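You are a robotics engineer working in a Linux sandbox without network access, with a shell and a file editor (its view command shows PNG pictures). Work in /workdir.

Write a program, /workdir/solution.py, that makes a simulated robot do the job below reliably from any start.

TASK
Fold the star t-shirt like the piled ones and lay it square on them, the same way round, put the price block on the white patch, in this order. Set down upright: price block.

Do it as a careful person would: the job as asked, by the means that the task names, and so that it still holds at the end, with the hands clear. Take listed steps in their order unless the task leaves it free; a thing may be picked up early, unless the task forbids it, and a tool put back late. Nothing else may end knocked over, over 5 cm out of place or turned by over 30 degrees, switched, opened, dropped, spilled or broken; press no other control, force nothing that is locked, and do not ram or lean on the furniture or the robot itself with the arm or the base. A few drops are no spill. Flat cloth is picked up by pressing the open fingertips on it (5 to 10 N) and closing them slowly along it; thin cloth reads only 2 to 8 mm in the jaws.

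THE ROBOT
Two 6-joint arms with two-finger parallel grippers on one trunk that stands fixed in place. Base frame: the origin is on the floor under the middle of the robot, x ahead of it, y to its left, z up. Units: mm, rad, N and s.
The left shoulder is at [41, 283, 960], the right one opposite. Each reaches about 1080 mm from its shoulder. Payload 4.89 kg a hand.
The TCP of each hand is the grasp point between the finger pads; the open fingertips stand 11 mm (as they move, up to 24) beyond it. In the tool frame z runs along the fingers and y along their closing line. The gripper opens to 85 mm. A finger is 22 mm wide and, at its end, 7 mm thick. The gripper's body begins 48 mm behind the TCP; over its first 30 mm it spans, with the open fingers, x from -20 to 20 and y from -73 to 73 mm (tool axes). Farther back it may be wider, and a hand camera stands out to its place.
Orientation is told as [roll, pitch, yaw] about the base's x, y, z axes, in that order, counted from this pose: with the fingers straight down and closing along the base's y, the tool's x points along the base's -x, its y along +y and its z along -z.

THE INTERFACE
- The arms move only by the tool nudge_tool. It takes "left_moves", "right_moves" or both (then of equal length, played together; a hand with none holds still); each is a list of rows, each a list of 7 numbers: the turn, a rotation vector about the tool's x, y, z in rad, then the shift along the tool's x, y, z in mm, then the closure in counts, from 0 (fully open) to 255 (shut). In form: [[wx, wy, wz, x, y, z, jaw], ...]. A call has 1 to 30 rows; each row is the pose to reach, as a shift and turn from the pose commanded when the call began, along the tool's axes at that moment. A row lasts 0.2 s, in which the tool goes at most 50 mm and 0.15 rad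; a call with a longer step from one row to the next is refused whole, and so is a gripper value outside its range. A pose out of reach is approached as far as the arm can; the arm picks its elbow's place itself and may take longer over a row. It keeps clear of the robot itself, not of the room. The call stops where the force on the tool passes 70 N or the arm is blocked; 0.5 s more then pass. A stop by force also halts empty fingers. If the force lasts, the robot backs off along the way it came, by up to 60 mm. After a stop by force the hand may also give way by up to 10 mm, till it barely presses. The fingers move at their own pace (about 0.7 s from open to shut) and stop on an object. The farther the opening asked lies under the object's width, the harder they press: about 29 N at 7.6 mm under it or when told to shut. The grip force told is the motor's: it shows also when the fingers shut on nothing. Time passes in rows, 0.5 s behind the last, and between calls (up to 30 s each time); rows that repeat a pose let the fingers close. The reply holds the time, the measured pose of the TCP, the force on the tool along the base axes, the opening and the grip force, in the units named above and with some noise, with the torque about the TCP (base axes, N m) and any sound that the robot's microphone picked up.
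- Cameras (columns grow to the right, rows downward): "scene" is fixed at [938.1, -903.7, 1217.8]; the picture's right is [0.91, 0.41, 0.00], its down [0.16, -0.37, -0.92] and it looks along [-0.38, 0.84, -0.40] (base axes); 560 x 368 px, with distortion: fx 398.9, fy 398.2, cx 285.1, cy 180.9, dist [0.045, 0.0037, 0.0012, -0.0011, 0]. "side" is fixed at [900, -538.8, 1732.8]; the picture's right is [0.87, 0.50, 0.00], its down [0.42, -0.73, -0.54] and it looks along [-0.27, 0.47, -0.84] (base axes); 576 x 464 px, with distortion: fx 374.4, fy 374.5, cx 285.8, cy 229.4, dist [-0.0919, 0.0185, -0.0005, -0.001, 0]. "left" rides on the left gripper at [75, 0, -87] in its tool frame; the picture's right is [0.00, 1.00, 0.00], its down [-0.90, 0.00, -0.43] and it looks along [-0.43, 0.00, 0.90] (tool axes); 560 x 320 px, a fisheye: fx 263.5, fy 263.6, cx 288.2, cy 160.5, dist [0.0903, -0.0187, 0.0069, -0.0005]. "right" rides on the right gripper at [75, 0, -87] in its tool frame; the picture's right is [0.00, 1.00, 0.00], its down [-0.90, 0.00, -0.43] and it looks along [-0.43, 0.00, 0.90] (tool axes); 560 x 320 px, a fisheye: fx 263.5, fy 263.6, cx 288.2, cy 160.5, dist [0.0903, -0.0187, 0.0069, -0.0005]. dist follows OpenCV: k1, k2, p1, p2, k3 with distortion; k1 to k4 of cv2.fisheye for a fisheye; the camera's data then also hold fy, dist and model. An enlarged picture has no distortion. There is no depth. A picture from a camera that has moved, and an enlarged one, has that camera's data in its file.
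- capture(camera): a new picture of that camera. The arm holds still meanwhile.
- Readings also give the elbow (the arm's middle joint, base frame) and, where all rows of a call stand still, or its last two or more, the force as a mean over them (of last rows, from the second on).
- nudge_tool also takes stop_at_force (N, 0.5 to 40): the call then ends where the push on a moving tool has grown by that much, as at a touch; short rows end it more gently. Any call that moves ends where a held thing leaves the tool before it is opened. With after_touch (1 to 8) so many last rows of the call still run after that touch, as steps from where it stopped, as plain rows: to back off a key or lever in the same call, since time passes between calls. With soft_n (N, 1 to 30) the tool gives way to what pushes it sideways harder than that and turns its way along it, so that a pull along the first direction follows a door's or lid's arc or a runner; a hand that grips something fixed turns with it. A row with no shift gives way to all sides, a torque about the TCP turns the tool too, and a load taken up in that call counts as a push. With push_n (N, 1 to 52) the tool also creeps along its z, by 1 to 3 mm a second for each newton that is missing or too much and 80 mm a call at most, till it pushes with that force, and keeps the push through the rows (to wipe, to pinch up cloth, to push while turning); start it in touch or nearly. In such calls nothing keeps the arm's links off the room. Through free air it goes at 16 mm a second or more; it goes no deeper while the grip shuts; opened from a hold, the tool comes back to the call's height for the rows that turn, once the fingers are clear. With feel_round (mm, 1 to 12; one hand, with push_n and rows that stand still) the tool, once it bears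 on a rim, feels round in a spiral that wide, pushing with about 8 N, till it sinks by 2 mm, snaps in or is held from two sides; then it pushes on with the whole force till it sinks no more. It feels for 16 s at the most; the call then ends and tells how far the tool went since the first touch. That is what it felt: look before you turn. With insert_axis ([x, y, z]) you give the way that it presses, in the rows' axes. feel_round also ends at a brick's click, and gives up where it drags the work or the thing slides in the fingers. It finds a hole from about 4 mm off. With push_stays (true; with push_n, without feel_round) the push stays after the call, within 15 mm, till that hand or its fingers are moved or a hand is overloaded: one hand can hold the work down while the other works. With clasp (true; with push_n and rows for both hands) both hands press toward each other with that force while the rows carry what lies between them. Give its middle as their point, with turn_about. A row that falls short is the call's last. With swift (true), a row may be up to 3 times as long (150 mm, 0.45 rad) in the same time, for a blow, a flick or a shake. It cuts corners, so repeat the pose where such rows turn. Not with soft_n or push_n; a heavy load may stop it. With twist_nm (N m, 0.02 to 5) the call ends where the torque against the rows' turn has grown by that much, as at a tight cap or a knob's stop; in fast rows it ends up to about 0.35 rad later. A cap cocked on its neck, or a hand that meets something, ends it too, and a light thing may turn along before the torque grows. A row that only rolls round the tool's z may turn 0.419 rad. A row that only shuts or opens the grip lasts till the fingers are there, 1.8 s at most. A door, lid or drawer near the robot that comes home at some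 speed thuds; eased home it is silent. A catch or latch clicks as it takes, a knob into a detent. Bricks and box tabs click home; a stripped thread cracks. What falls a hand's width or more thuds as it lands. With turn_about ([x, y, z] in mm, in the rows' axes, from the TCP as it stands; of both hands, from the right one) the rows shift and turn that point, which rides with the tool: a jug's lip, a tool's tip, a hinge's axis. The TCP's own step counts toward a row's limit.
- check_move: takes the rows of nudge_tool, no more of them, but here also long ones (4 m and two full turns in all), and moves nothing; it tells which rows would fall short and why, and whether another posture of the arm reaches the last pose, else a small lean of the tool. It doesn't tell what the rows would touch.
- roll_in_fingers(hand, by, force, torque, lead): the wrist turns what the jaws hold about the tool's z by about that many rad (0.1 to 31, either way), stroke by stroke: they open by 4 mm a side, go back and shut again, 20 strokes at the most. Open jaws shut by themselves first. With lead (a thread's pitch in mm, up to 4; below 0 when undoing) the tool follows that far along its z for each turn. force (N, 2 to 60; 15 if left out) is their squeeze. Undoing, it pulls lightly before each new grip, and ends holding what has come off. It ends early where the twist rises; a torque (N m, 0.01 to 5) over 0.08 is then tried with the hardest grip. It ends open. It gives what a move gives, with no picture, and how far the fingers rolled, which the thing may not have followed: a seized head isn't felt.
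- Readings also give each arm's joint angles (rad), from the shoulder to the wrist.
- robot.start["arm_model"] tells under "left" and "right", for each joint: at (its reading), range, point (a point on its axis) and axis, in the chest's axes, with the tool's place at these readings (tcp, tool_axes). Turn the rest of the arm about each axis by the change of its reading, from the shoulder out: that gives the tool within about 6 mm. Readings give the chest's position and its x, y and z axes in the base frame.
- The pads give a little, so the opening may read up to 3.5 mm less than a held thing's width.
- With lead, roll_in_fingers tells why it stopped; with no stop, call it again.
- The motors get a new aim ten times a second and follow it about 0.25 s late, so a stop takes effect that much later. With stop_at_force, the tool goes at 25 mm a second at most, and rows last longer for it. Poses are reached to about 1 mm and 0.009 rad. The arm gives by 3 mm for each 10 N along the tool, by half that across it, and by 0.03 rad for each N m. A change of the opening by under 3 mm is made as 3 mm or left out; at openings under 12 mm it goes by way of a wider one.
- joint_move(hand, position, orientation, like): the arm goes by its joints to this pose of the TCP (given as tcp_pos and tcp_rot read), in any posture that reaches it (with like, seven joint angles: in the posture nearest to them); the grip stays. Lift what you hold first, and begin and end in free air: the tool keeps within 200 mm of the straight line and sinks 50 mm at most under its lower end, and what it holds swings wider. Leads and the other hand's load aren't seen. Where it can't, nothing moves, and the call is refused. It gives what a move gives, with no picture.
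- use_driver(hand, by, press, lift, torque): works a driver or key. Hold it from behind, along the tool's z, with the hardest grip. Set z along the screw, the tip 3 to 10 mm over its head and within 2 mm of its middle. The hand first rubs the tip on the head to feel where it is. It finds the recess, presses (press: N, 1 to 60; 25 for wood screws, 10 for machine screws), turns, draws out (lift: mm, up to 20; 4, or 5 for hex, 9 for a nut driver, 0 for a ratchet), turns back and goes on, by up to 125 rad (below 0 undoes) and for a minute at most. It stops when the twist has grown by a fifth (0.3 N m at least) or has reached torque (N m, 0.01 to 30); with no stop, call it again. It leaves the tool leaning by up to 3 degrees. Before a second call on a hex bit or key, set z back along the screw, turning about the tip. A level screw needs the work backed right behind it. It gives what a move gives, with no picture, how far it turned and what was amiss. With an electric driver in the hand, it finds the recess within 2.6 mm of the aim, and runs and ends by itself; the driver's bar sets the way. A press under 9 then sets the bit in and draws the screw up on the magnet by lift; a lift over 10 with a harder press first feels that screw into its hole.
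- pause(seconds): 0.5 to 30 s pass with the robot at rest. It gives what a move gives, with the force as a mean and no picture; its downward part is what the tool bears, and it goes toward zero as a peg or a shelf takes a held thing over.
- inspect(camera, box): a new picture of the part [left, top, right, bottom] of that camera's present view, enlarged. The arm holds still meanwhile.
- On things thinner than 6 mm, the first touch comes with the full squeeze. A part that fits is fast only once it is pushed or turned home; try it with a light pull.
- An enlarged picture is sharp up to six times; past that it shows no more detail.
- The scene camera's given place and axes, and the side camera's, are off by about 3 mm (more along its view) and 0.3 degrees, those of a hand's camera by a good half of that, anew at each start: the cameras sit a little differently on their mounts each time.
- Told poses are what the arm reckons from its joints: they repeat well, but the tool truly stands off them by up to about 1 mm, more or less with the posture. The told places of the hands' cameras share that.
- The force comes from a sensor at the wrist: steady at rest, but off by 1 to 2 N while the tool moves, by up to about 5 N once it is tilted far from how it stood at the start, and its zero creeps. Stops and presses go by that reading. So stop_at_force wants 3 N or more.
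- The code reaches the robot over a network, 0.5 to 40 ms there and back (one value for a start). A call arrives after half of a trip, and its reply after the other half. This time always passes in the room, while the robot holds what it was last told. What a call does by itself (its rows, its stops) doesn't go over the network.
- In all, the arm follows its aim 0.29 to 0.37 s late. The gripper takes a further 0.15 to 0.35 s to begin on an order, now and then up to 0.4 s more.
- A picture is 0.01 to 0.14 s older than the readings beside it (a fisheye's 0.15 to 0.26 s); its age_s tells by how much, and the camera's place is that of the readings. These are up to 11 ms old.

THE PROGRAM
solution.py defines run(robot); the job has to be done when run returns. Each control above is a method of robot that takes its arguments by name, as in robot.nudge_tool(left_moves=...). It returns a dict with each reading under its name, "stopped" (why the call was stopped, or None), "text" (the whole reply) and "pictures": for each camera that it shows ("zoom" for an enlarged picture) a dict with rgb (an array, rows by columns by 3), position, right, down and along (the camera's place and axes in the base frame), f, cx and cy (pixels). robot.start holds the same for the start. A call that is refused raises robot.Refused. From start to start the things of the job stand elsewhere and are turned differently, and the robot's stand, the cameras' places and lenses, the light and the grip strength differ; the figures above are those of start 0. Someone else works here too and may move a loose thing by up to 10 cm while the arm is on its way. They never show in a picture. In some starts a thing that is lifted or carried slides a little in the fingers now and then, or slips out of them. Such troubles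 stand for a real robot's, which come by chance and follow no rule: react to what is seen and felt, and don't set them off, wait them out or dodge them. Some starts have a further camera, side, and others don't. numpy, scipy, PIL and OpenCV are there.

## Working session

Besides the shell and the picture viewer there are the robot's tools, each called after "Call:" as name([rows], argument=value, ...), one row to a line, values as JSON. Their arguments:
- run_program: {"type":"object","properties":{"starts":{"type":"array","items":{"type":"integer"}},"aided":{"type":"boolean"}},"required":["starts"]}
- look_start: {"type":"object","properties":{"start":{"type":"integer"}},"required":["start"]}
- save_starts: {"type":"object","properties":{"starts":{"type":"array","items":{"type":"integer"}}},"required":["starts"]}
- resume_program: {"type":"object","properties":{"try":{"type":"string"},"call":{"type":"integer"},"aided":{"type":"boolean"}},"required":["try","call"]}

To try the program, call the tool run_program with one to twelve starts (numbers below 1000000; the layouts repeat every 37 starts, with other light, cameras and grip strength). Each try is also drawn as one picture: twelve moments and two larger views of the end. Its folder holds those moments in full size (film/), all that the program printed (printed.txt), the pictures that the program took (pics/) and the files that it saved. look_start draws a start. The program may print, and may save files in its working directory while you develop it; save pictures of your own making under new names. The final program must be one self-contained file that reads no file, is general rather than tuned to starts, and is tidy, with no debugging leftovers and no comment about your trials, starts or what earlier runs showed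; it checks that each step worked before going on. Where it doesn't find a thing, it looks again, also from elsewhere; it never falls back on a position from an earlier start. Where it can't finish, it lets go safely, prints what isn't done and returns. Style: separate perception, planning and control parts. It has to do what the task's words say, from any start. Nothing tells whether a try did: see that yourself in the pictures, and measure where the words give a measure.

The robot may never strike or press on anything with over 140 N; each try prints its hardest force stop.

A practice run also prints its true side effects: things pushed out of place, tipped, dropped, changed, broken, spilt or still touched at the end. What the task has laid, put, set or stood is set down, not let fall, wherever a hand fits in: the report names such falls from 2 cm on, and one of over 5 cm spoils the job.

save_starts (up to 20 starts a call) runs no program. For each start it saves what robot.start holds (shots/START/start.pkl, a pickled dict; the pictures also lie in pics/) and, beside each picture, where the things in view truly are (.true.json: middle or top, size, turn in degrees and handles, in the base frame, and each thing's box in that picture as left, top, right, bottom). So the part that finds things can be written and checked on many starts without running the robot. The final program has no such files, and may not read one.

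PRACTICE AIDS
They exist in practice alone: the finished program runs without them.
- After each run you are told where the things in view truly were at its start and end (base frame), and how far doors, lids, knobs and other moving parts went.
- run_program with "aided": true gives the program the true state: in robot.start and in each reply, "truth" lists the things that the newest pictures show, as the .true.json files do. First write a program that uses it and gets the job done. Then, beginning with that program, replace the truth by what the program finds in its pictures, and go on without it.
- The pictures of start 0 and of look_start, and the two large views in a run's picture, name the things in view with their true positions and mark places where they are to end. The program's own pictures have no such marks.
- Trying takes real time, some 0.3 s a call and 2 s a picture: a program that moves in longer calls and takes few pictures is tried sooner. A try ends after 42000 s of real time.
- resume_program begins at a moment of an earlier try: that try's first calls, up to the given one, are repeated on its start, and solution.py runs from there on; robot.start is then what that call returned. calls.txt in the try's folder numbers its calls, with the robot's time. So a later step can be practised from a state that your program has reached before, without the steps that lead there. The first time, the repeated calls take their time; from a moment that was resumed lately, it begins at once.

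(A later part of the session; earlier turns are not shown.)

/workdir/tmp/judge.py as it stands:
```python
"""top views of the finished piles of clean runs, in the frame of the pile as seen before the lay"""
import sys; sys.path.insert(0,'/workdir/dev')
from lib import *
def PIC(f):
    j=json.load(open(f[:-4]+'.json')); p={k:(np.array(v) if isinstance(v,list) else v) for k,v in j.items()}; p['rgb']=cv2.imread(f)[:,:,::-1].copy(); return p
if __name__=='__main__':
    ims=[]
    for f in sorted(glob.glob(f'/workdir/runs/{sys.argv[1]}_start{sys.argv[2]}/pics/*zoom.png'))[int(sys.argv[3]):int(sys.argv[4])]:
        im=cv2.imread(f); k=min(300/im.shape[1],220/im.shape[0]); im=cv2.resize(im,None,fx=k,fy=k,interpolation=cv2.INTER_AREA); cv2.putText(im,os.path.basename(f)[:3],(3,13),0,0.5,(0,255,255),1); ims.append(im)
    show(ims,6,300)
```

Call:
run_program(starts=[202409,428131,198811,374642,634255,197775,300121,312892,730136,649257,90343,680708])

```text
start 202409: the program ran to its end; ended at 249 s after 160 calls; force stops 0; side effects: none; picture: runs/037_start202409/film.png
truly, at the start (base frame, mm): blue star t-shirt middle [917.0, 440.0, 778.0], its own corners (two of the hem, then the upper outer ends) [[850.0, 451.0, 746.0], [905.0, 441.0, 745.0], [930.0, 343.0, 745.0], [872.0, 530.0, 749.0]], the middle of its top edge [1004.0, 421.0, 745.0], 20% lying open; price block middle [782.0, -363.0, 755.0], turned 102.0 degrees; white patch top [709.0, -140.0, 748.0], turned -90.0 degrees; black stall board middle [846.0, -139.0, 744.0], turned -90.0 degrees; folded blue t-shirt middle [881.0, -144.0, 779.0], turned -89.0 degrees
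truly, at the end (base frame, mm): blue star t-shirt middle [867.0, -147.0, 803.0], its own corners (two of the hem, then the upper outer ends) [[952.0, -182.0, 791.0], [940.0, -193.0, 800.0], [875.0, -110.0, 806.0], [909.0, -166.0, 791.0]], the middle of its top edge [974.0, -122.0, 796.0], 25% lying open; price block middle [709.0, -144.0, 763.0], turned 91.0 degrees; white patch top [709.0, -140.0, 748.0], turned -90.0 degrees; folded blue t-shirt middle [881.0, -144.0, 779.0], turned -89.0 degrees; black stall board middle [846.0, -139.0, 744.0], turned -90.0 degrees; folded blue t-shirt middle [891.0, -139.0, 758.0], turned -91.0 degrees; white tub middle [909.0, 434.0, 780.0], turned -100.0 degrees

start 428131: the program ran to its end; ended at 414 s after 256 calls; force stops 0; side effects: none; picture: runs/037_start428131/film.png
truly, at the start (base frame, mm): blue star t-shirt middle [850.0, 315.0, 778.0], its own corners (two of the hem, then the upper outer ends) [[789.0, 283.0, 746.0], [839.0, 309.0, 745.0], [919.0, 246.0, 745.0], [759.0, 360.0, 749.0]], the middle of its top edge [930.0, 353.0, 745.0], 20% lying open; price block middle [784.0, -497.0, 755.0], turned 84.0 degrees; white patch top [699.0, -272.0, 748.0], turned -89.0 degrees; folded blue t-shirt middle [871.0, -272.0, 779.0], turned -87.0 degrees; black stall board middle [836.0, -268.0, 744.0], turned -89.0 degrees; folded blue t-shirt middle [882.0, -267.0, 758.0], turned -90.0 degrees
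truly, at the end (base frame, mm): blue star t-shirt middle [871.0, -274.0, 802.0], its own corners (two of the hem, then the upper outer ends) [[985.0, -255.0, 790.0], [929.0, -329.0, 799.0], [878.0, -250.0, 803.0], [910.0, -278.0, 794.0]], the middle of its top edge [980.0, -271.0, 801.0], 27% lying open; price block middle [697.0, -273.0, 763.0], turned 91.0 degrees; white patch top [698.0, -271.0, 748.0], turned -88.0 degrees; folded blue t-shirt middle [870.0, -272.0, 779.0], turned -87.0 degrees; white tub middle [847.0, 313.0, 780.0], turned -62.0 degrees; black stall board middle [835.0, -268.0, 744.0], turned -88.0 degrees; folded blue t-shirt middle [881.0, -266.0, 758.0], turned -90.0 degrees
The shirt is taken up anew: it does not hang by the right corners.
The shirt is taken up anew: it does not hang by the right corners.

start 198811: the program ran to its end; ended at 258 s after 160 calls; force stops 0; side effects: none; picture: runs/037_start198811/film.png
truly, at the start (base frame, mm): blue star t-shirt middle [840.0, 475.0, 778.0], its own corners (two of the hem, then the upper outer ends) [[772.0, 480.0, 746.0], [827.0, 475.0, 745.0], [861.0, 379.0, 745.0], [788.0, 561.0, 749.0]], the middle of its top edge [928.0, 463.0, 745.0], 21% lying open; price block middle [631.0, -420.0, 755.0], turned 59.0 degrees; white patch top [609.0, -213.0, 748.0], turned -89.0 degrees; white tub middle [834.0, 472.0, 780.0], turned -94.0 degrees; folded blue t-shirt middle [782.0, -214.0, 779.0], turned -88.0 degrees; black stall board middle [747.0, -210.0, 744.0], turned -89.0 degrees; folded blue t-shirt middle [792.0, -209.0, 758.0], turned -90.0 degrees
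truly, at the end (base frame, mm): blue star t-shirt middle [764.0, -221.0, 803.0], its own corners (two of the hem, then the upper outer ends) [[837.0, -238.0, 791.0], [849.0, -281.0, 793.0], [811.0, -292.0, 802.0], [792.0, -249.0, 791.0]], the middle of its top edge [870.0, -195.0, 795.0], 27% lying open; price block middle [608.0, -216.0, 763.0], turned 92.0 degrees; white patch top [609.0, -213.0, 748.0], turned -89.0 degrees; folded blue t-shirt middle [782.0, -214.0, 779.0], turned -88.0 degrees; black stall board middle [747.0, -210.0, 744.0], turned -89.0 degrees; folded blue t-shirt middle [792.0, -209.0, 758.0], turned -90.0 degrees; white tub middle [834.0, 473.0, 780.0], turned -94.0 degrees

start 374642: the program ran to its end; ended at 254 s after 160 calls; force stops 0; side effects: none; picture: runs/037_start374642/film.png
truly, at the start (base frame, mm): blue star t-shirt middle [828.0, 508.0, 778.0], its own corners (two of the hem, then the upper outer ends) [[760.0, 501.0, 746.0], [816.0, 506.0, 745.0], [865.0, 418.0, 745.0], [762.0, 584.0, 749.0]], the middle of its top edge [917.0, 512.0, 745.0], 21% lying open; price block middle [690.0, -298.0, 755.0], turned 116.0 degrees; white patch top [605.0, -115.0, 748.0], turned -94.0 degrees; white tub middle [822.0, 504.0, 780.0], turned -84.0 degrees; folded blue t-shirt middle [777.0, -130.0, 779.0], turned -92.0 degrees; black stall board middle [742.0, -123.0, 744.0], turned -94.0 degrees; folded blue t-shirt middle [787.0, -130.0, 758.0], turned -95.0 degrees
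truly, at the end (base frame, mm): blue star t-shirt middle [775.0, -140.0, 803.0], its own corners (two of the hem, then the upper outer ends) [[860.0, -154.0, 791.0], [861.0, -209.0, 796.0], [809.0, -224.0, 797.0], [803.0, -143.0, 790.0]], the middle of its top edge [878.0, -125.0, 800.0], 27% lying open; price block middle [608.0, -116.0, 763.0], turned 85.0 degrees; white patch top [605.0, -115.0, 748.0], turned -94.0 degrees; folded blue t-shirt middle [777.0, -130.0, 779.0], turned -92.0 degrees; black stall board middle [742.0, -123.0, 744.0], turned -94.0 degrees; folded blue t-shirt middle [787.0, -130.0, 758.0], turned -95.0 degrees; white tub middle [823.0, 503.0, 780.0], turned -84.0 degrees

start 634255: the program ran to its end; ended at 329 s after 211 calls; force stops 0; side effects: none; picture: runs/037_start634255/film.png
truly, at the start (base frame, mm): blue star t-shirt middle [900.0, 374.0, 778.0], its own corners (two of the hem, then the upper outer ends) [[835.0, 352.0, 746.0], [888.0, 369.0, 745.0], [957.0, 294.0, 745.0], [818.0, 433.0, 749.0]], the middle of its top edge [986.0, 398.0, 745.0], 21% lying open; price block middle [833.0, -511.0, 755.0], turned 90.0 degrees; white patch top [748.0, -326.0, 748.0], turned -89.0 degrees; folded blue t-shirt middle [921.0, -326.0, 779.0], turned -87.0 degrees; black stall board middle [886.0, -322.0, 744.0], turned -89.0 degrees; folded blue t-shirt middle [931.0, -321.0, 758.0], turned -90.0 degrees; white tub middle [895.0, 369.0, 780.0], turned -71.0 degrees
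truly, at the end (base frame, mm): blue star t-shirt middle [923.0, -322.0, 803.0], its own corners (two of the hem, then the upper outer ends) [[1027.0, -314.0, 791.0], [1010.0, -374.0, 791.0], [926.0, -294.0, 812.0], [964.0, -330.0, 791.0]], the middle of its top edge [1029.0, -317.0, 800.0], 27% lying open; price block middle [747.0, -324.0, 763.0], turned 92.0 degrees; white patch top [748.0, -324.0, 748.0], turned -89.0 degrees; white tub middle [895.0, 370.0, 780.0], turned -72.0 degrees; folded blue t-shirt middle [921.0, -325.0, 779.0], turned -87.0 degrees; black stall board middle [886.0, -321.0, 744.0], turned -89.0 degrees; folded blue t-shirt middle [931.0, -320.0, 758.0], turned -90.0 degrees

start 197775: the program ran to its end; ended at 246 s after 160 calls; force stops 0; side effects: none; picture: runs/037_start197775/film.png
truly, at the start (base frame, mm): blue star t-shirt middle [840.0, 475.0, 778.0], its own corners (two of the hem, then the upper outer ends) [[772.0, 480.0, 746.0], [827.0, 475.0, 745.0], [861.0, 379.0, 745.0], [788.0, 561.0, 749.0]], the middle of its top edge [928.0, 463.0, 745.0], 21% lying open; price block middle [631.0, -420.0, 755.0], turned 59.0 degrees; white patch top [609.0, -213.0, 748.0], turned -89.0 degrees; folded blue t-shirt middle [782.0, -214.0, 779.0], turned -88.0 degrees; black stall board middle [747.0, -210.0, 744.0], turned -89.0 degrees; folded blue t-shirt middle [792.0, -209.0, 758.0], turned -90.0 degrees; white tub middle [834.0, 472.0, 780.0], turned -94.0 degrees
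truly, at the end (base frame, mm): blue star t-shirt middle [781.0, -216.0, 803.0], its own corners (two of the hem, then the upper outer ends) [[875.0, -214.0, 791.0], [868.0, -284.0, 791.0], [824.0, -271.0, 795.0], [828.0, -236.0, 791.0]], the middle of its top edge [888.0, -209.0, 799.0], 27% lying open; price block middle [610.0, -219.0, 763.0], turned 91.0 degrees; white patch top [609.0, -213.0, 748.0], turned -89.0 degrees; folded blue t-shirt middle [782.0, -214.0, 779.0], turned -88.0 degrees; black stall board middle [747.0, -210.0, 744.0], turned -89.0 degrees; folded blue t-shirt middle [792.0, -209.0, 758.0], turned -90.0 degrees; white tub middle [834.0, 470.0, 780.0], turned -95.0 degrees

start 300121: the program ran to its end; ended at 314 s after 211 calls; force stops 0; side effects: none; picture: runs/037_start300121/film.png
truly, at the start (base frame, mm): blue star t-shirt middle [911.0, 331.0, 778.0], its own corners (two of the hem, then the upper outer ends) [[844.0, 317.0, 746.0], [899.0, 328.0, 745.0], [958.0, 245.0, 745.0], [836.0, 399.0, 749.0]], the middle of its top edge [999.0, 345.0, 745.0], 21% lying open; price block middle [843.0, -475.0, 755.0], turned 114.0 degrees; white patch top [760.0, -289.0, 748.0], turned -87.0 degrees; folded blue t-shirt middle [932.0, -284.0, 779.0], turned -85.0 degrees
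truly, at the end (base frame, mm): blue star t-shirt middle [924.0, -288.0, 804.0], its own corners (two of the hem, then the upper outer ends) [[1017.0, -301.0, 791.0], [1017.0, -319.0, 791.0], [913.0, -268.0, 814.0], [979.0, -302.0, 791.0]], the middle of its top edge [1034.0, -275.0, 802.0], 25% lying open; price block middle [758.0, -290.0, 763.0], turned 94.0 degrees; white patch top [759.0, -289.0, 748.0], turned -87.0 degrees; white tub middle [907.0, 326.0, 780.0], turned -78.0 degrees; folded blue t-shirt middle [932.0, -284.0, 779.0], turned -85.0 degrees; black stall board middle [897.0, -281.0, 744.0], turned -87.0 degrees; folded blue t-shirt middle [944.0, -276.0, 758.0], turned -88.0 degrees

start 312892: the program ran to its end; ended at 429 s after 276 calls; force stops 0; side effects: none; picture: runs/037_start312892/film.png
truly, at the start (base frame, mm): blue star t-shirt middle [817.0, 407.0, 778.0], its own corners (two of the hem, then the upper outer ends) [[749.0, 414.0, 746.0], [805.0, 408.0, 745.0], [835.0, 311.0, 745.0], [767.0, 495.0, 749.0]], the middle of its top edge [905.0, 393.0, 745.0], 21% lying open; price block middle [748.0, -485.0, 755.0], turned 79.0 degrees; white patch top [706.0, -277.0, 748.0], turned -86.0 degrees; white tub middle [810.0, 404.0, 780.0], turned -96.0 degrees
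truly, at the end (base frame, mm): blue star t-shirt middle [867.0, -273.0, 803.0], its own corners (two of the hem, then the upper outer ends) [[958.0, -299.0, 791.0], [956.0, -320.0, 794.0], [885.0, -244.0, 807.0], [925.0, -290.0, 792.0]], the middle of its top edge [970.0, -247.0, 793.0], 26% lying open; price block middle [705.0, -281.0, 763.0], turned 92.0 degrees; white patch top [706.0, -279.0, 748.0], turned -87.0 degrees; white tub middle [813.0, 403.0, 780.0], turned -96.0 degrees; black stall board middle [844.0, -272.0, 744.0], turned -87.0 degrees; folded blue t-shirt middle [879.0, -275.0, 779.0], turned -86.0 degrees; folded blue t-shirt middle [891.0, -268.0, 758.0], turned -88.0 degrees
The shirt is taken up anew: it does not hang by the right corners.
The shirt is taken up anew: it does not hang by the right corners.
The price block: it is no longer where it was seen.

start 730136: the program ran to its end; ended at 288 s after 186 calls; force stops 0; side effects: none; picture: runs/037_start730136/film.png
truly, at the start (base frame, mm): blue star t-shirt middle [879.0, 302.0, 778.0], its own corners (two of the hem, then the upper outer ends) [[810.0, 301.0, 746.0], [867.0, 302.0, 745.0], [909.0, 209.0, 745.0], [819.0, 383.0, 749.0]], the middle of its top edge [968.0, 299.0, 745.0], 21% lying open; price block middle [727.0, -496.0, 755.0], turned 114.0 degrees; white patch top [699.0, -240.0, 748.0], turned -91.0 degrees; white tub middle [873.0, 299.0, 780.0], turned -89.0 degrees; folded blue t-shirt middle [871.0, -247.0, 779.0], turned -90.0 degrees; black stall board middle [836.0, -242.0, 744.0], turned -91.0 degrees; folded blue t-shirt middle [881.0, -244.0, 758.0], turned -92.0 degrees
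truly, at the end (base frame, mm): blue star t-shirt middle [859.0, -253.0, 803.0], its own corners (two of the hem, then the upper outer ends) [[936.0, -281.0, 791.0], [918.0, -330.0, 795.0], [875.0, -281.0, 813.0], [877.0, -257.0, 795.0]], the middle of its top edge [967.0, -242.0, 797.0], 27% lying open; price block middle [694.0, -243.0, 763.0], turned 88.0 degrees; white patch top [696.0, -240.0, 748.0], turned -91.0 degrees; folded blue t-shirt middle [869.0, -249.0, 779.0], turned -90.0 degrees; black stall board middle [834.0, -243.0, 744.0], turned -91.0 degrees; folded blue t-shirt middle [879.0, -246.0, 758.0], turned -93.0 degrees; white tub middle [875.0, 297.0, 780.0], turned -89.0 degrees

start 649257: the program ran to its end; ended at 1022 s after 584 calls; force stops 0; side effects: none; picture: runs/037_start649257/film.png
truly, at the start (base frame, mm): blue star t-shirt middle [857.0, 565.0, 778.0], its own corners (two of the hem, then the upper outer ends) [[789.0, 557.0, 746.0], [845.0, 563.0, 745.0], [897.0, 476.0, 745.0], [788.0, 639.0, 749.0]], the middle of its top edge [946.0, 572.0, 745.0], 21% lying open; price block middle [809.0, -322.0, 755.0], turned 96.0 degrees; white patch top [761.0, -102.0, 748.0], turned -90.0 degrees
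truly, at the end (base frame, mm): blue star t-shirt middle [782.0, 278.0, 728.0], its own corners (two of the hem, then the upper outer ends) [[686.0, 508.0, 709.0], [909.0, 426.0, 749.0], [820.0, 196.0, 753.0], [693.0, 195.0, 583.0]], the middle of its top edge [774.0, 97.0, 742.0], 55% lying open; price block middle [809.0, -322.0, 755.0], turned 96.0 degrees; white patch top [761.0, -102.0, 748.0], turned -90.0 degrees; white tub middle [854.0, 557.0, 781.0], turned -83.0 degrees; folded blue t-shirt middle [931.0, -114.0, 779.0], turned -90.0 degrees; black stall board middle [898.0, -103.0, 744.0], turned -90.0 degrees; folded blue t-shirt middle [943.0, -105.0, 758.0], turned -92.0 degrees
The shirt is taken up anew: the cloth is out of reach.
The shirt is taken up anew: the fingers get no hold of the shirt.
The shirt is taken up anew: the star is not to be seen.
The shirt is taken up anew: the shirt does not lie flat.
The shirt is taken up anew: it lies 36 mm off the pile.
The shirt is taken up anew: the shirt does not lie flat.
The shirt is taken up anew: it does not hang by the right corners.
The shirt is taken up anew: the shirt does not lie flat.
The shirt is taken up anew: the star is not to be seen.
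The shirt is taken up anew: the shirt does not lie flat.
Not done: folding the shirt, as it did not come out right.
Not done: placing the price block, which comes after the shirt.

start 90343: the program ran to its end; ended at 483 s after 307 calls; force stops 0; side effects: none; picture: runs/037_start90343/film.png
truly, at the start (base frame, mm): blue star t-shirt middle [858.0, 350.0, 778.0], its own corners (two of the hem, then the upper outer ends) [[795.0, 325.0, 746.0], [847.0, 345.0, 745.0], [919.0, 273.0, 745.0], [774.0, 404.0, 749.0]], the middle of its top edge [943.0, 378.0, 745.0], 21% lying open; price block middle [792.0, -475.0, 755.0], turned 105.0 degrees; white patch top [709.0, -247.0, 748.0], turned -89.0 degrees; white tub middle [854.0, 344.0, 780.0], turned -68.0 degrees
truly, at the end (base frame, mm): blue star t-shirt middle [863.0, -248.0, 804.0], its own corners (two of the hem, then the upper outer ends) [[906.0, -288.0, 793.0], [942.0, -292.0, 795.0], [898.0, -204.0, 804.0], [922.0, -277.0, 791.0]], the middle of its top edge [987.0, -241.0, 791.0], 27% lying open; price block middle [709.0, -252.0, 763.0], turned 91.0 degrees; white patch top [710.0, -248.0, 748.0], turned -89.0 degrees; white tub middle [852.0, 347.0, 780.0], turned -68.0 degrees; folded blue t-shirt middle [883.0, -250.0, 779.0], turned -88.0 degrees; black stall board middle [848.0, -245.0, 744.0], turned -89.0 degrees; folded blue t-shirt middle [893.0, -245.0, 758.0], turned -90.0 degrees
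The shirt is taken up anew: it does not hang by the right corners.
The shirt is taken up anew: the fingers get no hold of the shirt.
The shirt is taken up anew: the fingers get no hold of the shirt.
The shirt is taken up anew: the star is not to be seen.

start 680708: the program ran to its end; ended at 283 s after 196 calls; force stops 0; side effects: none; picture: runs/037_start680708/film.png
truly, at the start (base frame, mm): blue star t-shirt middle [917.0, 440.0, 778.0], its own corners (two of the hem, then the upper outer ends) [[850.0, 451.0, 746.0], [905.0, 441.0, 745.0], [930.0, 343.0, 745.0], [872.0, 530.0, 749.0]], the middle of its top edge [1004.0, 421.0, 745.0], 20% lying open; price block middle [782.0, -363.0, 755.0], turned 102.0 degrees; white patch top [709.0, -140.0, 748.0], turned -90.0 degrees; black stall board middle [846.0, -139.0, 744.0], turned -90.0 degrees; folded blue t-shirt middle [881.0, -144.0, 779.0], turned -89.0 degrees; folded blue t-shirt middle [891.0, -139.0, 758.0], turned -91.0 degrees; white tub middle [911.0, 438.0, 780.0], turned -99.0 degrees
truly, at the end (base frame, mm): blue star t-shirt middle [878.0, -137.0, 803.0], its own corners (two of the hem, then the upper outer ends) [[971.0, -154.0, 791.0], [955.0, -200.0, 791.0], [893.0, -108.0, 811.0], [904.0, -150.0, 791.0]], the middle of its top edge [992.0, -129.0, 802.0], 27% lying open; price block middle [782.0, -363.0, 755.0], turned 102.0 degrees; white patch top [709.0, -140.0, 748.0], turned -90.0 degrees; folded blue t-shirt middle [881.0, -144.0, 779.0], turned -89.0 degrees; black stall board middle [846.0, -139.0, 744.0], turned -90.0 degrees; folded blue t-shirt middle [891.0, -139.0, 758.0], turned -91.0 degrees; white tub middle [913.0, 435.0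, 780.0], turned -100.0 degrees
The price block: it is no longer where it was seen.
The price block: it is no longer where it was seen.
The price block: it is no longer where it was seen.
The price block: it is no longer where it was seen.
The price block: it is no longer where it was seen.
The price block: it is no longer where it was seen.
Not done: placing the price block, as the price block does not come to stand in its place.
```

```bash
cd /workdir; ls; ls runs | tail -5; cat tmp/judge2.py; wc -l solution.py dev/f*.py
```

```text
__pycache__
dev
pics
runs
shots
solution.py
start0
tmp
037_start634255
037_start649257
037_start680708
037_start730136
037_start90343
"""finished piles of clean runs, in the frame of the true top shirt of the pile as the program saw it before the lay"""
import sys; sys.path.insert(0,'/workdir/tmp')
from judge import *
def centre(p,z):
    h,w=p['rgb'].shape[:2]; d=p['along']+(w/2-p['cx'])/p['f']*p['right']+(h*0.45-p['cy'])/p['f']*p['down']; return p['position']+d*(z-p['position'][2])/d[2]
ims=[]
for dd in sorted(glob.glob(f'/workdir/runs/{sys.argv[1]}_*'),key=lambda d:open('/workdir/tmp/starts.txt').read().find(d.split('start')[-1])):
    s=int(dd.split('start')[-1]); pa=truth(s)['white patch']; B=Frame([*pa['top'][:2],788],np.radians(pa['yaw']+90)).at(170,0)
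    seen=[]
    for f in sorted(glob.glob(dd+'/pics/*zoom.png')):
        n=int(os.path.basename(f)[:3])
        if not os.path.exists(f'{dd}/pics/{n-1:03d}_right.png'): continue
        p=PIC(f); c=B.local(centre(p,790))
        if abs(c[0])<70 and -200<c[1]<180:
            r=find_pile(TopView(p,B.at(0,c[1]),(-160,160),(-150,150)))
            if r: seen.append((p,r))
    if len(seen)<3: print(s,'no lay'); continue
    P,size,S0=seen[-2][1]; p=seen[-1][0]
    v=TopView(p,P,(-160,160),(-140,140),10,1.0); sil=Silhouette(v); rim=sil.rim_in(P)
    v2=TopView(p,P,(-160,160),(-140,140),25,1.0); S=find_star(v2,P.angle)
    w=[np.ptp(rim[np.abs(rim[:,0]-u)<6,1]) for u in(-80,-40,0,40,70)]
    print(s,s%37,'pile',size.round(),'lo',rim.min(0).round(),'hi',rim.max(0).round(),'size',np.ptp(rim,axis=0).round(),'w',np.round(w).astype(int),'star',(S0.local(S.point(-161,0))+[161,0]).round(),round(np.degrees(S.angle-P.angle),1),'print',round(star_share(Silhouette(v2)),2))
    im=bgr(rectify(p,P,(-150,150),(-135,135),10,0.9),str(s)); cv2.rectangle(im,(150-105,167-127),(150+105,167+127),(0,0,255),1); ims.append(im)
show(ims,6,300)
  1515 solution.py
   165 dev/f1_geom.py
   318 dev/f2_see.py
   381 dev/f3_plan.py
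   175 dev/f4_rig.py
   476 dev/f5_job.py
    78 dev/fake.py
    67 dev/fake2.py
    17 dev/fake_sil.py
  3192 total
```

```bash
cd /workdir; cat dev/f5_job.py
```

```text
# --------------------------------------------------------------------------
# The job
# --------------------------------------------------------------------------

LOOKOUTS = [{"left": (510, 400, 1310), "right": (510, -200, 1310)},
            {"left": (600, 150, 1310), "right": (600, -350, 1310)},
            {"left": (520, 600, 1310), "right": (560, 100, 1310)}]
PASSES, LAYS, MISFIT_LIMIT = 10, 3, 24.0
ASKEW = 2.43  # by how much the shirt lies turned when it is laid down by two opposite corners
FOUR_LAYERS = 3.05  # the least opening with both halves of the doubled shirt in the jaws

# How a hand tries for the lowest tip, as (slant, opening, bite, the thickest hold that it keeps). Below a
# sleeve, a hem corner and the other sleeve hang side by side: the left hand goes for the nearer one alone.
TIP_GRIPS = {"left": [(0.2, 54, 13, 3.3), (0.2, 54, 13, 3.3), (0.0, 66, 15, 4.0), (-0.1, 80, 20, 15.0)],
             "right": [(-0.03, 80, 15, 15.0), (-0.03, 80, 15, 15.0), (0.25, 80, 25, 15.0), (-0.25, 80, 35, 15.0)]}


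class Job:
    def __init__(self, robot):
        self.rig = Rig(robot)
        self.arms, self.site = self.rig.arms, Site()
        self.regrip = None  # the hand and the point by which the lying shirt is best taken up anew, if that is known
        self.tip_hand = None  # the hand that last took the shirt by a tip
        self.misses = 0  # how often in a row a badly laid shirt was taken up on the left

    # Looking

    def look(self, hand, frame, u_range, v_range, z=0.0, step=1.5, swing=0.0):
        """A top view from a hand's camera. The other hand makes way unless it holds something."""
        corners = np.array([frame.point(u, v, z) for u in u_range for v in v_range])
        arm, direction, other = self.arms[hand], self.site.table.angle + swing, OTHER[hand]
        if self.rig.holds(other):
            ways = self.rig.first_clear({hand: [view_from_above(arm, corners, direction - SIDE[hand] * 0.4 * k, 1.5 - 0.15 * k)]}
                                        for k in range(4))
        else:
            ways = {hand: [view_from_above(arm, corners, direction)], other: [parking(self.arms, self.site.table, other)]}
        self.rig.make_way(ways, rest=2)
        margin = np.array([-20, 20])
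        return TopView(self.rig.enlarge(hand, corners), frame, u_range + margin, v_range + margin, z, step)

    def seek(self, what, find, hand, *where):
        """What a finder makes of a top view, looking from other sides till it finds something."""
        reason = ""
        for swing in (0.0, 0.45, -0.45):
            try:
                found = find(self.look(hand, *where, swing=swing))
            except MISHAPS as trouble:
                found, reason = None, f": {trouble}"
            if found is not None:
                return found
        raise Trouble(f"{what} is not to be seen{reason}")

    def sight_board(self):
        for lookout in LOOKOUTS:
            self.rig.move({h: [(np.array(lookout[h], float), tool_frame(0, 0.2), JAW_WIDTH)] for h in HANDS}, rest=2)
            found = find_board([self.rig.capture(h) for h in HANDS])
            if found:
                return found
        raise Trouble("the pile and the white patch are not to be seen")

    def locate_pile(self):
        site = self.site
        site.pile, site.pile_size, site.pile_shirt = self.seek(
            "the pile", find_pile, "right", site.pile, (-140, 140), (-130, 130))

    def locate_patch(self):
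        site = self.site
        site.patch = self.seek("the white patch", find_patch, "right", site.patch, (-80, 80), (-130, 130), 0, 1.0)

    def locate_tub(self):
        site = self.site
        v_range = site.table_end - 510, site.table_end + 50
        site.tub = self.seek("the tub", find_tub, "left", site.table, (10, 410), v_range, TUB_HEIGHT, 2.0)

    def locate_block(self):
        site = self.site
        abreast_of_patch = site.table.at(0, site.table.local(site.patch.origin)[1])
        return site.on_support(
            self.seek("the price block", find_block, "right", abreast_of_patch, (0, 300), (-320, 110), BLOCK_HEIGHT + 4))

    def locate_shirt(self, v_range, about):
        """The frame of the shirt that lies chest up on the table, and its rim in that frame."""
        def find(view):
            shirt = find_star(view, about)
            return shirt and (shirt, Silhouette(view).rim_in(shirt))

        return self.seek("the star", find, "left", self.site.table, (0, 400), v_range, 6)

    def survey(self):
        site = self.site
        board, star_height = self.sight_board()
        site.table = Frame(at_height(board.origin, self.rig.feel_height("right", board.point(60, 210, 12))), board.angle)
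        site.patch = Frame(site.table.point(0, 0, BOARD_HEIGHT), board.angle)
        site.pile = Frame(site.patch.point(PATCH_TO_PILE, 0, star_height + 5), board.angle)
        edge = self.seek("the table's edge", find_edge, "left", site.table, (-140, 0), (170, 520), 0, 2.0)
        site.table = edge.at(0, edge.local(board.origin)[1])
        leftwards = site.table.at(0, 0, -np.pi / 2)
        end = self.seek("the table's end", find_edge, "left", leftwards, (-1000, -650), (40, 440), 0, 2.0)
        site.table_end = site.table.local(end.origin)[1]
        self.locate_pile()
        self.locate_patch()
        self.locate_tub()
        site.tub_home = site.tub
        site.board_home = site.board_aside = site.board()

    # The tub and the board

    def slide_tub(self, goal):
        rig, site = self.rig, self.site
        for _ in range(4):
            if dist(site.tub.origin, goal.origin) < 20 and abs(wrap(site.tub.angle - goal.angle)) < 0.15:
                return
            (p, rot), (q, end_rot) = wall_grips(self.arms["left"], [site.tub, goal])
            try:
                rig.move({"left": [(p + 110 * UP, rot, 34), (p + 40 * UP,)]})
                if not rig.move({"left": [(p,)]}, stop_at_force=8):
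                    rig.carry({"left": [(p - UP, rot, 0)]}, rest=3)
                    rig.carry({"left": [(p + 2 * UP,), (q + 2 * UP, end_rot), (q,)]})
            except Trouble as trouble:
                print(f"The tub: {trouble}.")
            rig.let_go(["left"], 30)
            self.locate_tub()
        raise Trouble("the tub does not go where it should")

    def return_tub(self):
        self.locate_tub()
        self.slide_tub(self.site.tub_home)

    def slide_board(self, goal):
        """Pushes the board along the table till it stands abreast of a frame."""
        rig, site = self.rig, self.site
        for _ in range(4):
            if abs(site.board_to(goal)) < 15:
                return
            if site.board_to(goal) > 0 and hinders_push(self.locate_block(), site.board()):
                self.place_block(BESIDE_PATCH)
            before = site.board()
            hand, (p, rot, gap), (q, end_rot, _) = board_push(self.arms, before, goal)
            rig.make_way({hand: [lean(self.arms[hand], p + 120 * UP, rot, gap=gap), (p + 40 * UP, rot)],
                          OTHER[hand]: [parking(self.arms, site.table, OTHER[hand])]})
            rig.move({hand: [(p - 6 * UP,)]}, stop_at_force=4)
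            level = rig.aim[hand][0][2] + 0.5
            if level < p[2] + 4:
                rig.move({hand: [(at_height(p, level),), (at_height(q, level), end_rot)]}, stop_at_force=20)
            rig.move({hand: [(rig.aim[hand][0] - 15 * unit(q - p) + 3 * UP,)]})
            rig.let_go([hand], gap)
            site.patch = Frame(site.patch.origin + (rig.aim[hand][0] - p) @ site.table.v * site.table.v, site.patch.angle)
            self.locate_patch()
            site.pile = Frame(site.pile.origin + site.board().origin - before.origin, site.patch.angle)
        raise Trouble("the board does not go where it should")

    def return_board(self):
        self.slide_board(self.site.board_home)

    def make_room(self):
        """Slides the tub aside, and the board too if the right arm needs that. The block then rides on the board."""
        site = self.site
        room = needed_room(self.arms["right"], site)
        self.slide_tub(site.tub_aside(needed_shift(self.arms["left"], site)))
        if room:
            self.place_block(BESIDE_PATCH)
            site.board_aside = site.board_home.under(site.board_home.origin - room * site.table.v)
            self.slide_board(site.board_aside)
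            site.table, site.table_end = site.table.at(0, -room), site.table_end + room

    # The shirt

    def take_from_tub(self):
        """Takes the shirt with the left hand if it is heaped in the tub; returns whether it was."""
        rig, site = self.rig, self.site
        view = self.look("left", site.tub, (-130, 130), (-150, 150), 40)
        heap = Silhouette(view, site.tub.beyond(view.points, TUB_SIZE) < 0)
        if heap.area < 12000:
            return False
        p = heap.middle()
        rot = tool_frame(site.table.angle, least_tilt(self.arms["left"], p, site.table.angle) or 0.0)
        for height in (58, 42, 30):
            rig.move({"left": [(p + 165 * UP, rot, 52), (p + height * UP,), (p + (height - 1) * UP, None, 0)]}, rest=4)
            if rig.holds("left"):
                return True
        raise Trouble("the fingers get no hold of the heap")

    def pick_up(self):
        """Takes the shirt from the tub, the table or the pile; returns the hand that holds it."""
        site, regrip = self.site, self.regrip
        self.regrip = self.tip_hand = None
        if regrip is None and self.take_from_tub():
            return "left"
        view = self.look("left", site.table, (10, 450), (-280, site.table_end), 10, 2.5)
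        shirt = Silhouette(view, site.board().beyond(view.points, BOARD_SIZE) > 20)
        if shirt.area > 5000:
            hand, pinch = pick_up_pinch(self.arms, site, shirt, *(regrip or ("left", shirt.middle())))
        else:
            shoulder = site.pile.point(60, 55, 20)
            hand, pinch = "right", Pinch(shoulder, self.arms["right"].outward(shoulder), 40)
        if hand == "right":
            self.rig.move({"left": [parking(self.arms, site.table, "left")]})
        if not self.rig.pinch({hand: pinch}):
            self.regrip = regrip
            raise Trouble("the fingers get no hold of the shirt")
        if regrip and regrip[0] == hand == "right" and dist(pinch.point, regrip[1]) < 40:
            self.tip_hand = hand
        return hand

    def hold_up(self, hand, other_waypoint):
        """Lifts the shirt to where it hangs free, while the other hand makes way."""
        arm, tip, place = self.arms[hand], self.rig.tip(hand), hanging_place(self.arms, self.site.table)
        way = [lean(arm, place.point(0, 0, HANG_HEIGHT), tool_frame(arm.outward(place.origin)), 1.2)]
        if tip[2] < place.origin[2] + 330:
            way.insert(0, lean(arm, at_height(tip, place.origin[2] + 340), tool_frame(arm.outward(tip)), 0.5))
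        self.rig.move({hand: way, OTHER[hand]: [other_waypoint]})

    def sight_lowest(self, hand, depth, slant):
        """The lowest tip of the shirt that hangs from the other hand, sought about that far down; or None."""
        rig, top = self.rig, self.rig.tip(OTHER[hand])
        tip, pics = top - depth * UP, []
        for swing, rest in (-0.55, 9), (0.45, 2), (0.0, 2):
            direction = self.arms[hand].outward(top) + SIDE[hand] * swing
            rig.move({hand: [view_from_beside(at_height(top, tip[2]), direction)]}, rest=rest)
            pics.append(rig.capture(hand))
            if len(pics) > 1 and (tip := lowest_tip(pics, top, self.site.table.origin[2] + 70, slant)) is None:
                break
        return tip

    def take_lowest(self, hand):
        """The hand takes the lowest tip of the shirt that hangs from the other. Returns how far down that was."""
        rig, top = self.rig, self.rig.tip(OTHER[hand])
        rot = tool_frame(self.arms[hand].outward(top), 1.3)
        ahead = rot[:, 2]
        for depth, (slant, opening, bite, thickest) in zip((360, 400, 280, 440), TIP_GRIPS[hand]):
            if not rig.holds(OTHER[hand]):
                raise Trouble("the shirt slipped out of a hand")
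            tip = self.sight_lowest(hand, depth, slant)
            if tip is None:
                continue
            p = tip + bite * UP - 3 * ahead
            rig.move({hand: [(p - 110 * ahead - 45 * UP, rot, opening), (p + 5 * ahead - 28 * UP,), (p + 5 * ahead,), (p,)]})
            rig.shut(hand)
            if rig.holds(hand) and rig.gap(hand) < thickest:
                self.tip_hand = hand
                return dist(top, tip)
            rig.move({hand: [(p - 3 * ahead, None, 70), (p - 3 * ahead,), (p - 120 * ahead - 20 * UP,)]})
        self.put_down()
        raise Trouble("the fingers get no hold of the lowest tip")

    def take_corners(self, holder):
        """Passes the shirt on by its lowest tips till both hands hold one, the left hand last. Returns their distance."""
        rig, table = self.rig, self.site.table
        place = hanging_place(self.arms, table)
        self.hold_up(holder, parking(self.arms, table, OTHER[holder]))
        while True:
            by_tip, taker = holder == self.tip_hand, OTHER[holder]
            length = self.take_lowest(taker)
            if by_tip and taker == "left":
                return length
            rig.carry(way_through(self.arms, [(abreast(place, 0, 420, 0.8 * min(length, 400)), 0.9)]), 240)
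            p = rig.aim[holder][0]
            rig.move({holder: [(p + UP, None, JAW_WIDTH)]}, rest=2)
            self.hold_up(taker, (p - 220 * heading(self.arms[holder].outward(place.origin)) + 40 * SIDE[holder] * table.v,))
            holder = taker

    def lay_askew(self, length):
        """Lays the shirt down by two corners, of which the left hand keeps its own. Returns the frame between them."""
        rig, table = self.rig, self.site.table
        spread, lay = askew_lay(self.arms, table, hanging_place(self.arms, table), min(450, length + 20))
        rig.carry(spread, 240, rest=1)
        rig.carry(lay)
        left, right = map(rig.tip, HANDS)
        rig.let_go(["right"], 45)
        return Frame((left + right) / 2, bearing(left - right) - np.pi / 2)

    def locate_askew(self, line):
        """The frame of the shirt that trails from that line with its hem in the left hand, and how much of its star shows."""
        silhouette = self.seek("the shirt", Silhouette, "right", self.site.table, (-10, 380), (140, 580), 5)
        shirt, share = silhouette.fit(outline(-CUFF, -NECK), line.angle - ASKEW)
        mirrored, mirrored_share = silhouette.fit(outline(NECK, CUFF), line.angle + ASKEW)
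        if share > max(0.8, mirrored_share + 0.15):
            self.misses = 0
            return shirt, star_share(silhouette)
        if mirrored_share > max(0.85, share + 0.15):
            self.regrip, self.misses = sleeve_grip(mirrored), 0
        else:
            side = hem_side(taper(silhouette, line), self.misses)
            self.regrip, self.misses = ("left", line.point(-60, 50 * side)), self.misses + 1 if side > 0 else 0
        raise Trouble("it does not hang by the right corners")

    def lay_flat(self, line):
        """Takes the shoulder above the held hem corner and spreads the shirt by that side."""
        rig, table = self.rig, self.site.table
        for inset in (0, 8, 16):
            shirt, star = self.locate_askew(line)
            shoulder = Pinch(shirt.point(-66 - inset, -145, 2), wrap(shirt.angle + np.pi), 30 + inset, apart=1)
            if rig.pinch({"right": shoulder}):
                break
            rig.let_go(["right"], 45)
        else:
            raise Trouble("the fingers get no hold of the shoulder")
        grips = {"left": (rig.tip("left"), tool_frame(table.angle)),
                 "right": (rig.tip("right"), tool_frame(shoulder.direction, shoulder.tilt))}
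        lift, lay = flat_lay(self.arms, table, grips, chest_up=star > 0.01, covered=star < 0.7)
        rig.carry(lift, 240, rest=3)
        rig.carry(lay)
        rig.let_go(HANDS, 45)

    def double_up(self, shift):
        """Folds the hem half of the spread shirt under its chest half. Returns the frame of the fold."""
        rig, table = self.rig, self.site.table
        for _ in range(3):
            self.regrip, self.tip_hand = belly_grip(table.at(165, 165, -np.pi / 2)), None
            shirt, rim = self.locate_shirt((130, 610), table.angle - np.pi / 2)
            self.regrip = belly_grip(shirt)
            pinches = waist_pinches(table, shirt, rim)
            if rig.pinch(pinches):
                self.regrip = None
                ways = rig.first_clear(half_lay(self.arms, self.site, shirt, pinches, shift))
                rig.carry({h: way[:3] for h, way in ways.items()}, rest=4)
                rig.carry({h: way[3:] for h, way in ways.items()}, 170)
                left, right = map(rig.tip, HANDS)
                rig.let_go(HANDS, 22)
                return Frame((left + right) / 2, bearing(left - right) - np.pi / 2)
            rig.let_go(HANDS, 32)
        raise Trouble("the fingers get no hold of the waist")

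    def lay_on_pile(self, fold):
        """Lays the doubled shirt on the pile, turning both of its sides under on the way."""
        rig, site = self.rig, self.site
        self.locate_pile()
        for inset in (10, 18, 26, 26):
            shirt, rim = self.locate_shirt(site.table.local(fold.origin)[1] + np.array([-280, 80]), fold.angle)
            found, self.regrip = find_doubled(rim), belly_grip(shirt, -190)
            if found is None:
                raise Trouble("it is not evenly doubled")
            waist, open_end = found
            shoulder = np.clip(open_end - inset, -65, -16 - inset)
            pinches = side_pinches(shirt, waist, shoulder, stroke_tilt(self.arms["left"], site.pile))
            aside = pinches["left"].point - 60 * shirt.u + 165 * UP
            rig.move({"left": [lean(self.arms["left"], aside, tool_frame(shirt.angle, 0.3), gap=34)]})
            if rig.pinch(pinches) and rig.gap("right") > FOUR_LAYERS:
                break
            rig.let_go(HANDS, 40)
        else:
            raise Trouble("the fingers get no hold of the side fold")
        self.regrip = None
        rise, carry = pile_lay(self.arms, site, shirt, pinches, waist)
        rig.carry(rig.first_clear(rise), 170)
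        ways = rig.first_clear(carry)
        rig.carry({h: way[:6] for h, way in ways.items()}, rest=6)
        rig.carry({h: way[6:8] for h, way in ways.items()}, 150, rest=1)
        rig.carry({h: way[8:] for h, way in ways.items()}, 150)
        rig.let_go(HANDS, 26)

    def smooth(self):
        """Presses the folds of the shirt on the pile flat."""
        self.rig.move({"left": [parking(self.arms, self.site.table, "left")]})
        way = smoothing(self.arms["right"], self.site.pile)
        if way:
            self.rig.move({"right": way})

    def keep_one_hold(self):
        """Opens the hands but for one that holds the shirt and may keep it. Returns that hand, or None."""
        keeper = next((h for h in HANDS if self.rig.holds(h) and self.regrip is None), None)
        others = [h for h in HANDS if h != keeper and self.rig.opening[h] < 60]
        if others:
            self.rig.let_go(others, 60)
        return keeper

    def put_down(self):
        """Lays the shirt on the table if a hand still has it."""
        hand, table = self.keep_one_hold(), self.site.table
        if hand:
            self.hold_up(hand, parking(self.arms, table, OTHER[hand]))
            place = hanging_place(self.arms, table).point(0, 180 if hand == "left" else 100, 40)
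            self.rig.move({hand: [lean(self.arms[hand], place, tool_frame(self.arms[hand].outward(place)))]}, 150)
            self.rig.let_go([hand], 60)

    def fold_shirt(self):
        site, lays = self.site, 0
        shift = needed_shift(self.arms["left"], site)
        for _ in range(PASSES):
            try:
                if site.board_to(site.board_aside) < -25:
                    self.put_down()
                    self.slide_board(site.board_aside)
                length = self.take_corners(self.keep_one_hold() or self.pick_up())
                self.lay_flat(self.lay_askew(length))
                fold = self.double_up(shift)
                self.slide_board(site.board_aside.at(0, shift))
                self.lay_on_pile(fold)
                succeeds(self.smooth, "pressing the folds flat")
                lays += 1
                off = self.seek("the pile", lambda view: misfit(view, site), "right", site.pile, (-140, 140), (-120, 120), 25)
                if off <= MISFIT_LIMIT:
                    return
                if lays == LAYS:
                    print(f"Not done well: the shirt lies on the pile, but {off:.0f} mm off.")
                    return
                raise Trouble(f"it lies {off:.0f} mm off the pile")
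            except MISHAPS as trouble:
                print(f"The shirt is taken up anew: {trouble}.")
        raise Trouble("it did not come out right")

    # The price block

    def move_block(self, block, spot):
        """Carries the block to a spot, low and lengthwise, so that it would not tip if it slipped."""
        rig, arm = self.rig, self.arms["right"]
        p, rot = block_grip(arm, block, spot.angle + np.pi / 2)
        q, end_rot = block_grip(arm, spot, spot.angle + np.pi / 2)
        rig.move({"right": [(p + 90 * UP, rot, 56)]}, rest=2)
        around = [block.point(u, v, BLOCK_HEIGHT) for u in (-60, 60) for v in (-60, 60)]
        again = find_block(TopView(rig.enlarge("right", around), block, (-60, 60), (-60, 60), BLOCK_HEIGHT))
        if again is None or dist(again.origin, block.origin) > 10:
            raise Trouble("it is no longer where it was seen")
        rig.move({"right": [(p + 32 * UP,)]})
        if rig.move({"right": [(p,)]}, stop_at_force=5):
            raise Trouble("the fingers met something")
        rig.carry({"right": [(p, rot, 0)]}, rest=4)
        if abs(rig.gap("right") - BLOCK_SIZE[0]) > 6:
            raise Trouble("the fingers do not hold it across its width")
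        over = q + 24 * UP
        rig.carry({"right": [(at_height(p, over[2]),), (over + spot.local(p)[1] * spot.v, end_rot), (over,)]}, 120, rest=1)
        rig.move({"right": [(q - 3 * UP,)]}, 25, stop_at_force=4)

    def set_down_block(self):
        """Opens the right hand, first lowering what it may hold till that stands."""
        rig = self.rig
        p = rig.aim["right"][0]
        if rig.holds("right") and abs(rig.state["right_wrist_force"][2]) < 3 and p[2] > self.site.patch.origin[2] + 40:
            rig.move({"right": [(at_height(p, self.site.table.origin[2] + BLOCK_HEIGHT - 5),)]}, 25, stop_at_force=4)
        rig.let_go(["right"], 56)

    def place_block(self, beside=0):
        """Stands the block on the patch, or on the board that far to the left of it."""
        self.locate_patch()
        spot = self.site.patch.at(0, beside)
        for _ in range(6):
            block = self.locate_block()
            if stands_within(block, spot):
                return
            try:
                self.move_block(block, spot)
            except Trouble as trouble:
                print(f"The price block: {trouble}.")
            self.set_down_block()
        raise Trouble("the price block does not come to stand in its place")

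    # Ending

    def withdraw(self):
        self.rig.make_way({h: [parking(self.arms, self.site.table, h)] for h in HANDS})


def succeeds(step, what):
    try:
        step()
    except MISHAPS as trouble:
        print(f"Not done: {what}, as {trouble}.")
        return False
    return True


def run(robot):
    job = Job(robot)
    if not succeeds(job.survey, "the whole job"):
        return
    folded = succeeds(job.make_room, "folding the shirt") and succeeds(job.fold_shirt, "folding the shirt")
    if not folded:
        print("Not done: placing the price block, which comes after the shirt.")
        succeeds(job.put_down, "laying the shirt down")
    succeeds(job.return_board, "putting the board back")
    succeeds(job.return_tub, "putting the tub back")
    if folded:
        succeeds(job.place_block, "placing the price block")
    succeeds(job.withdraw, "taking the hands away")
```

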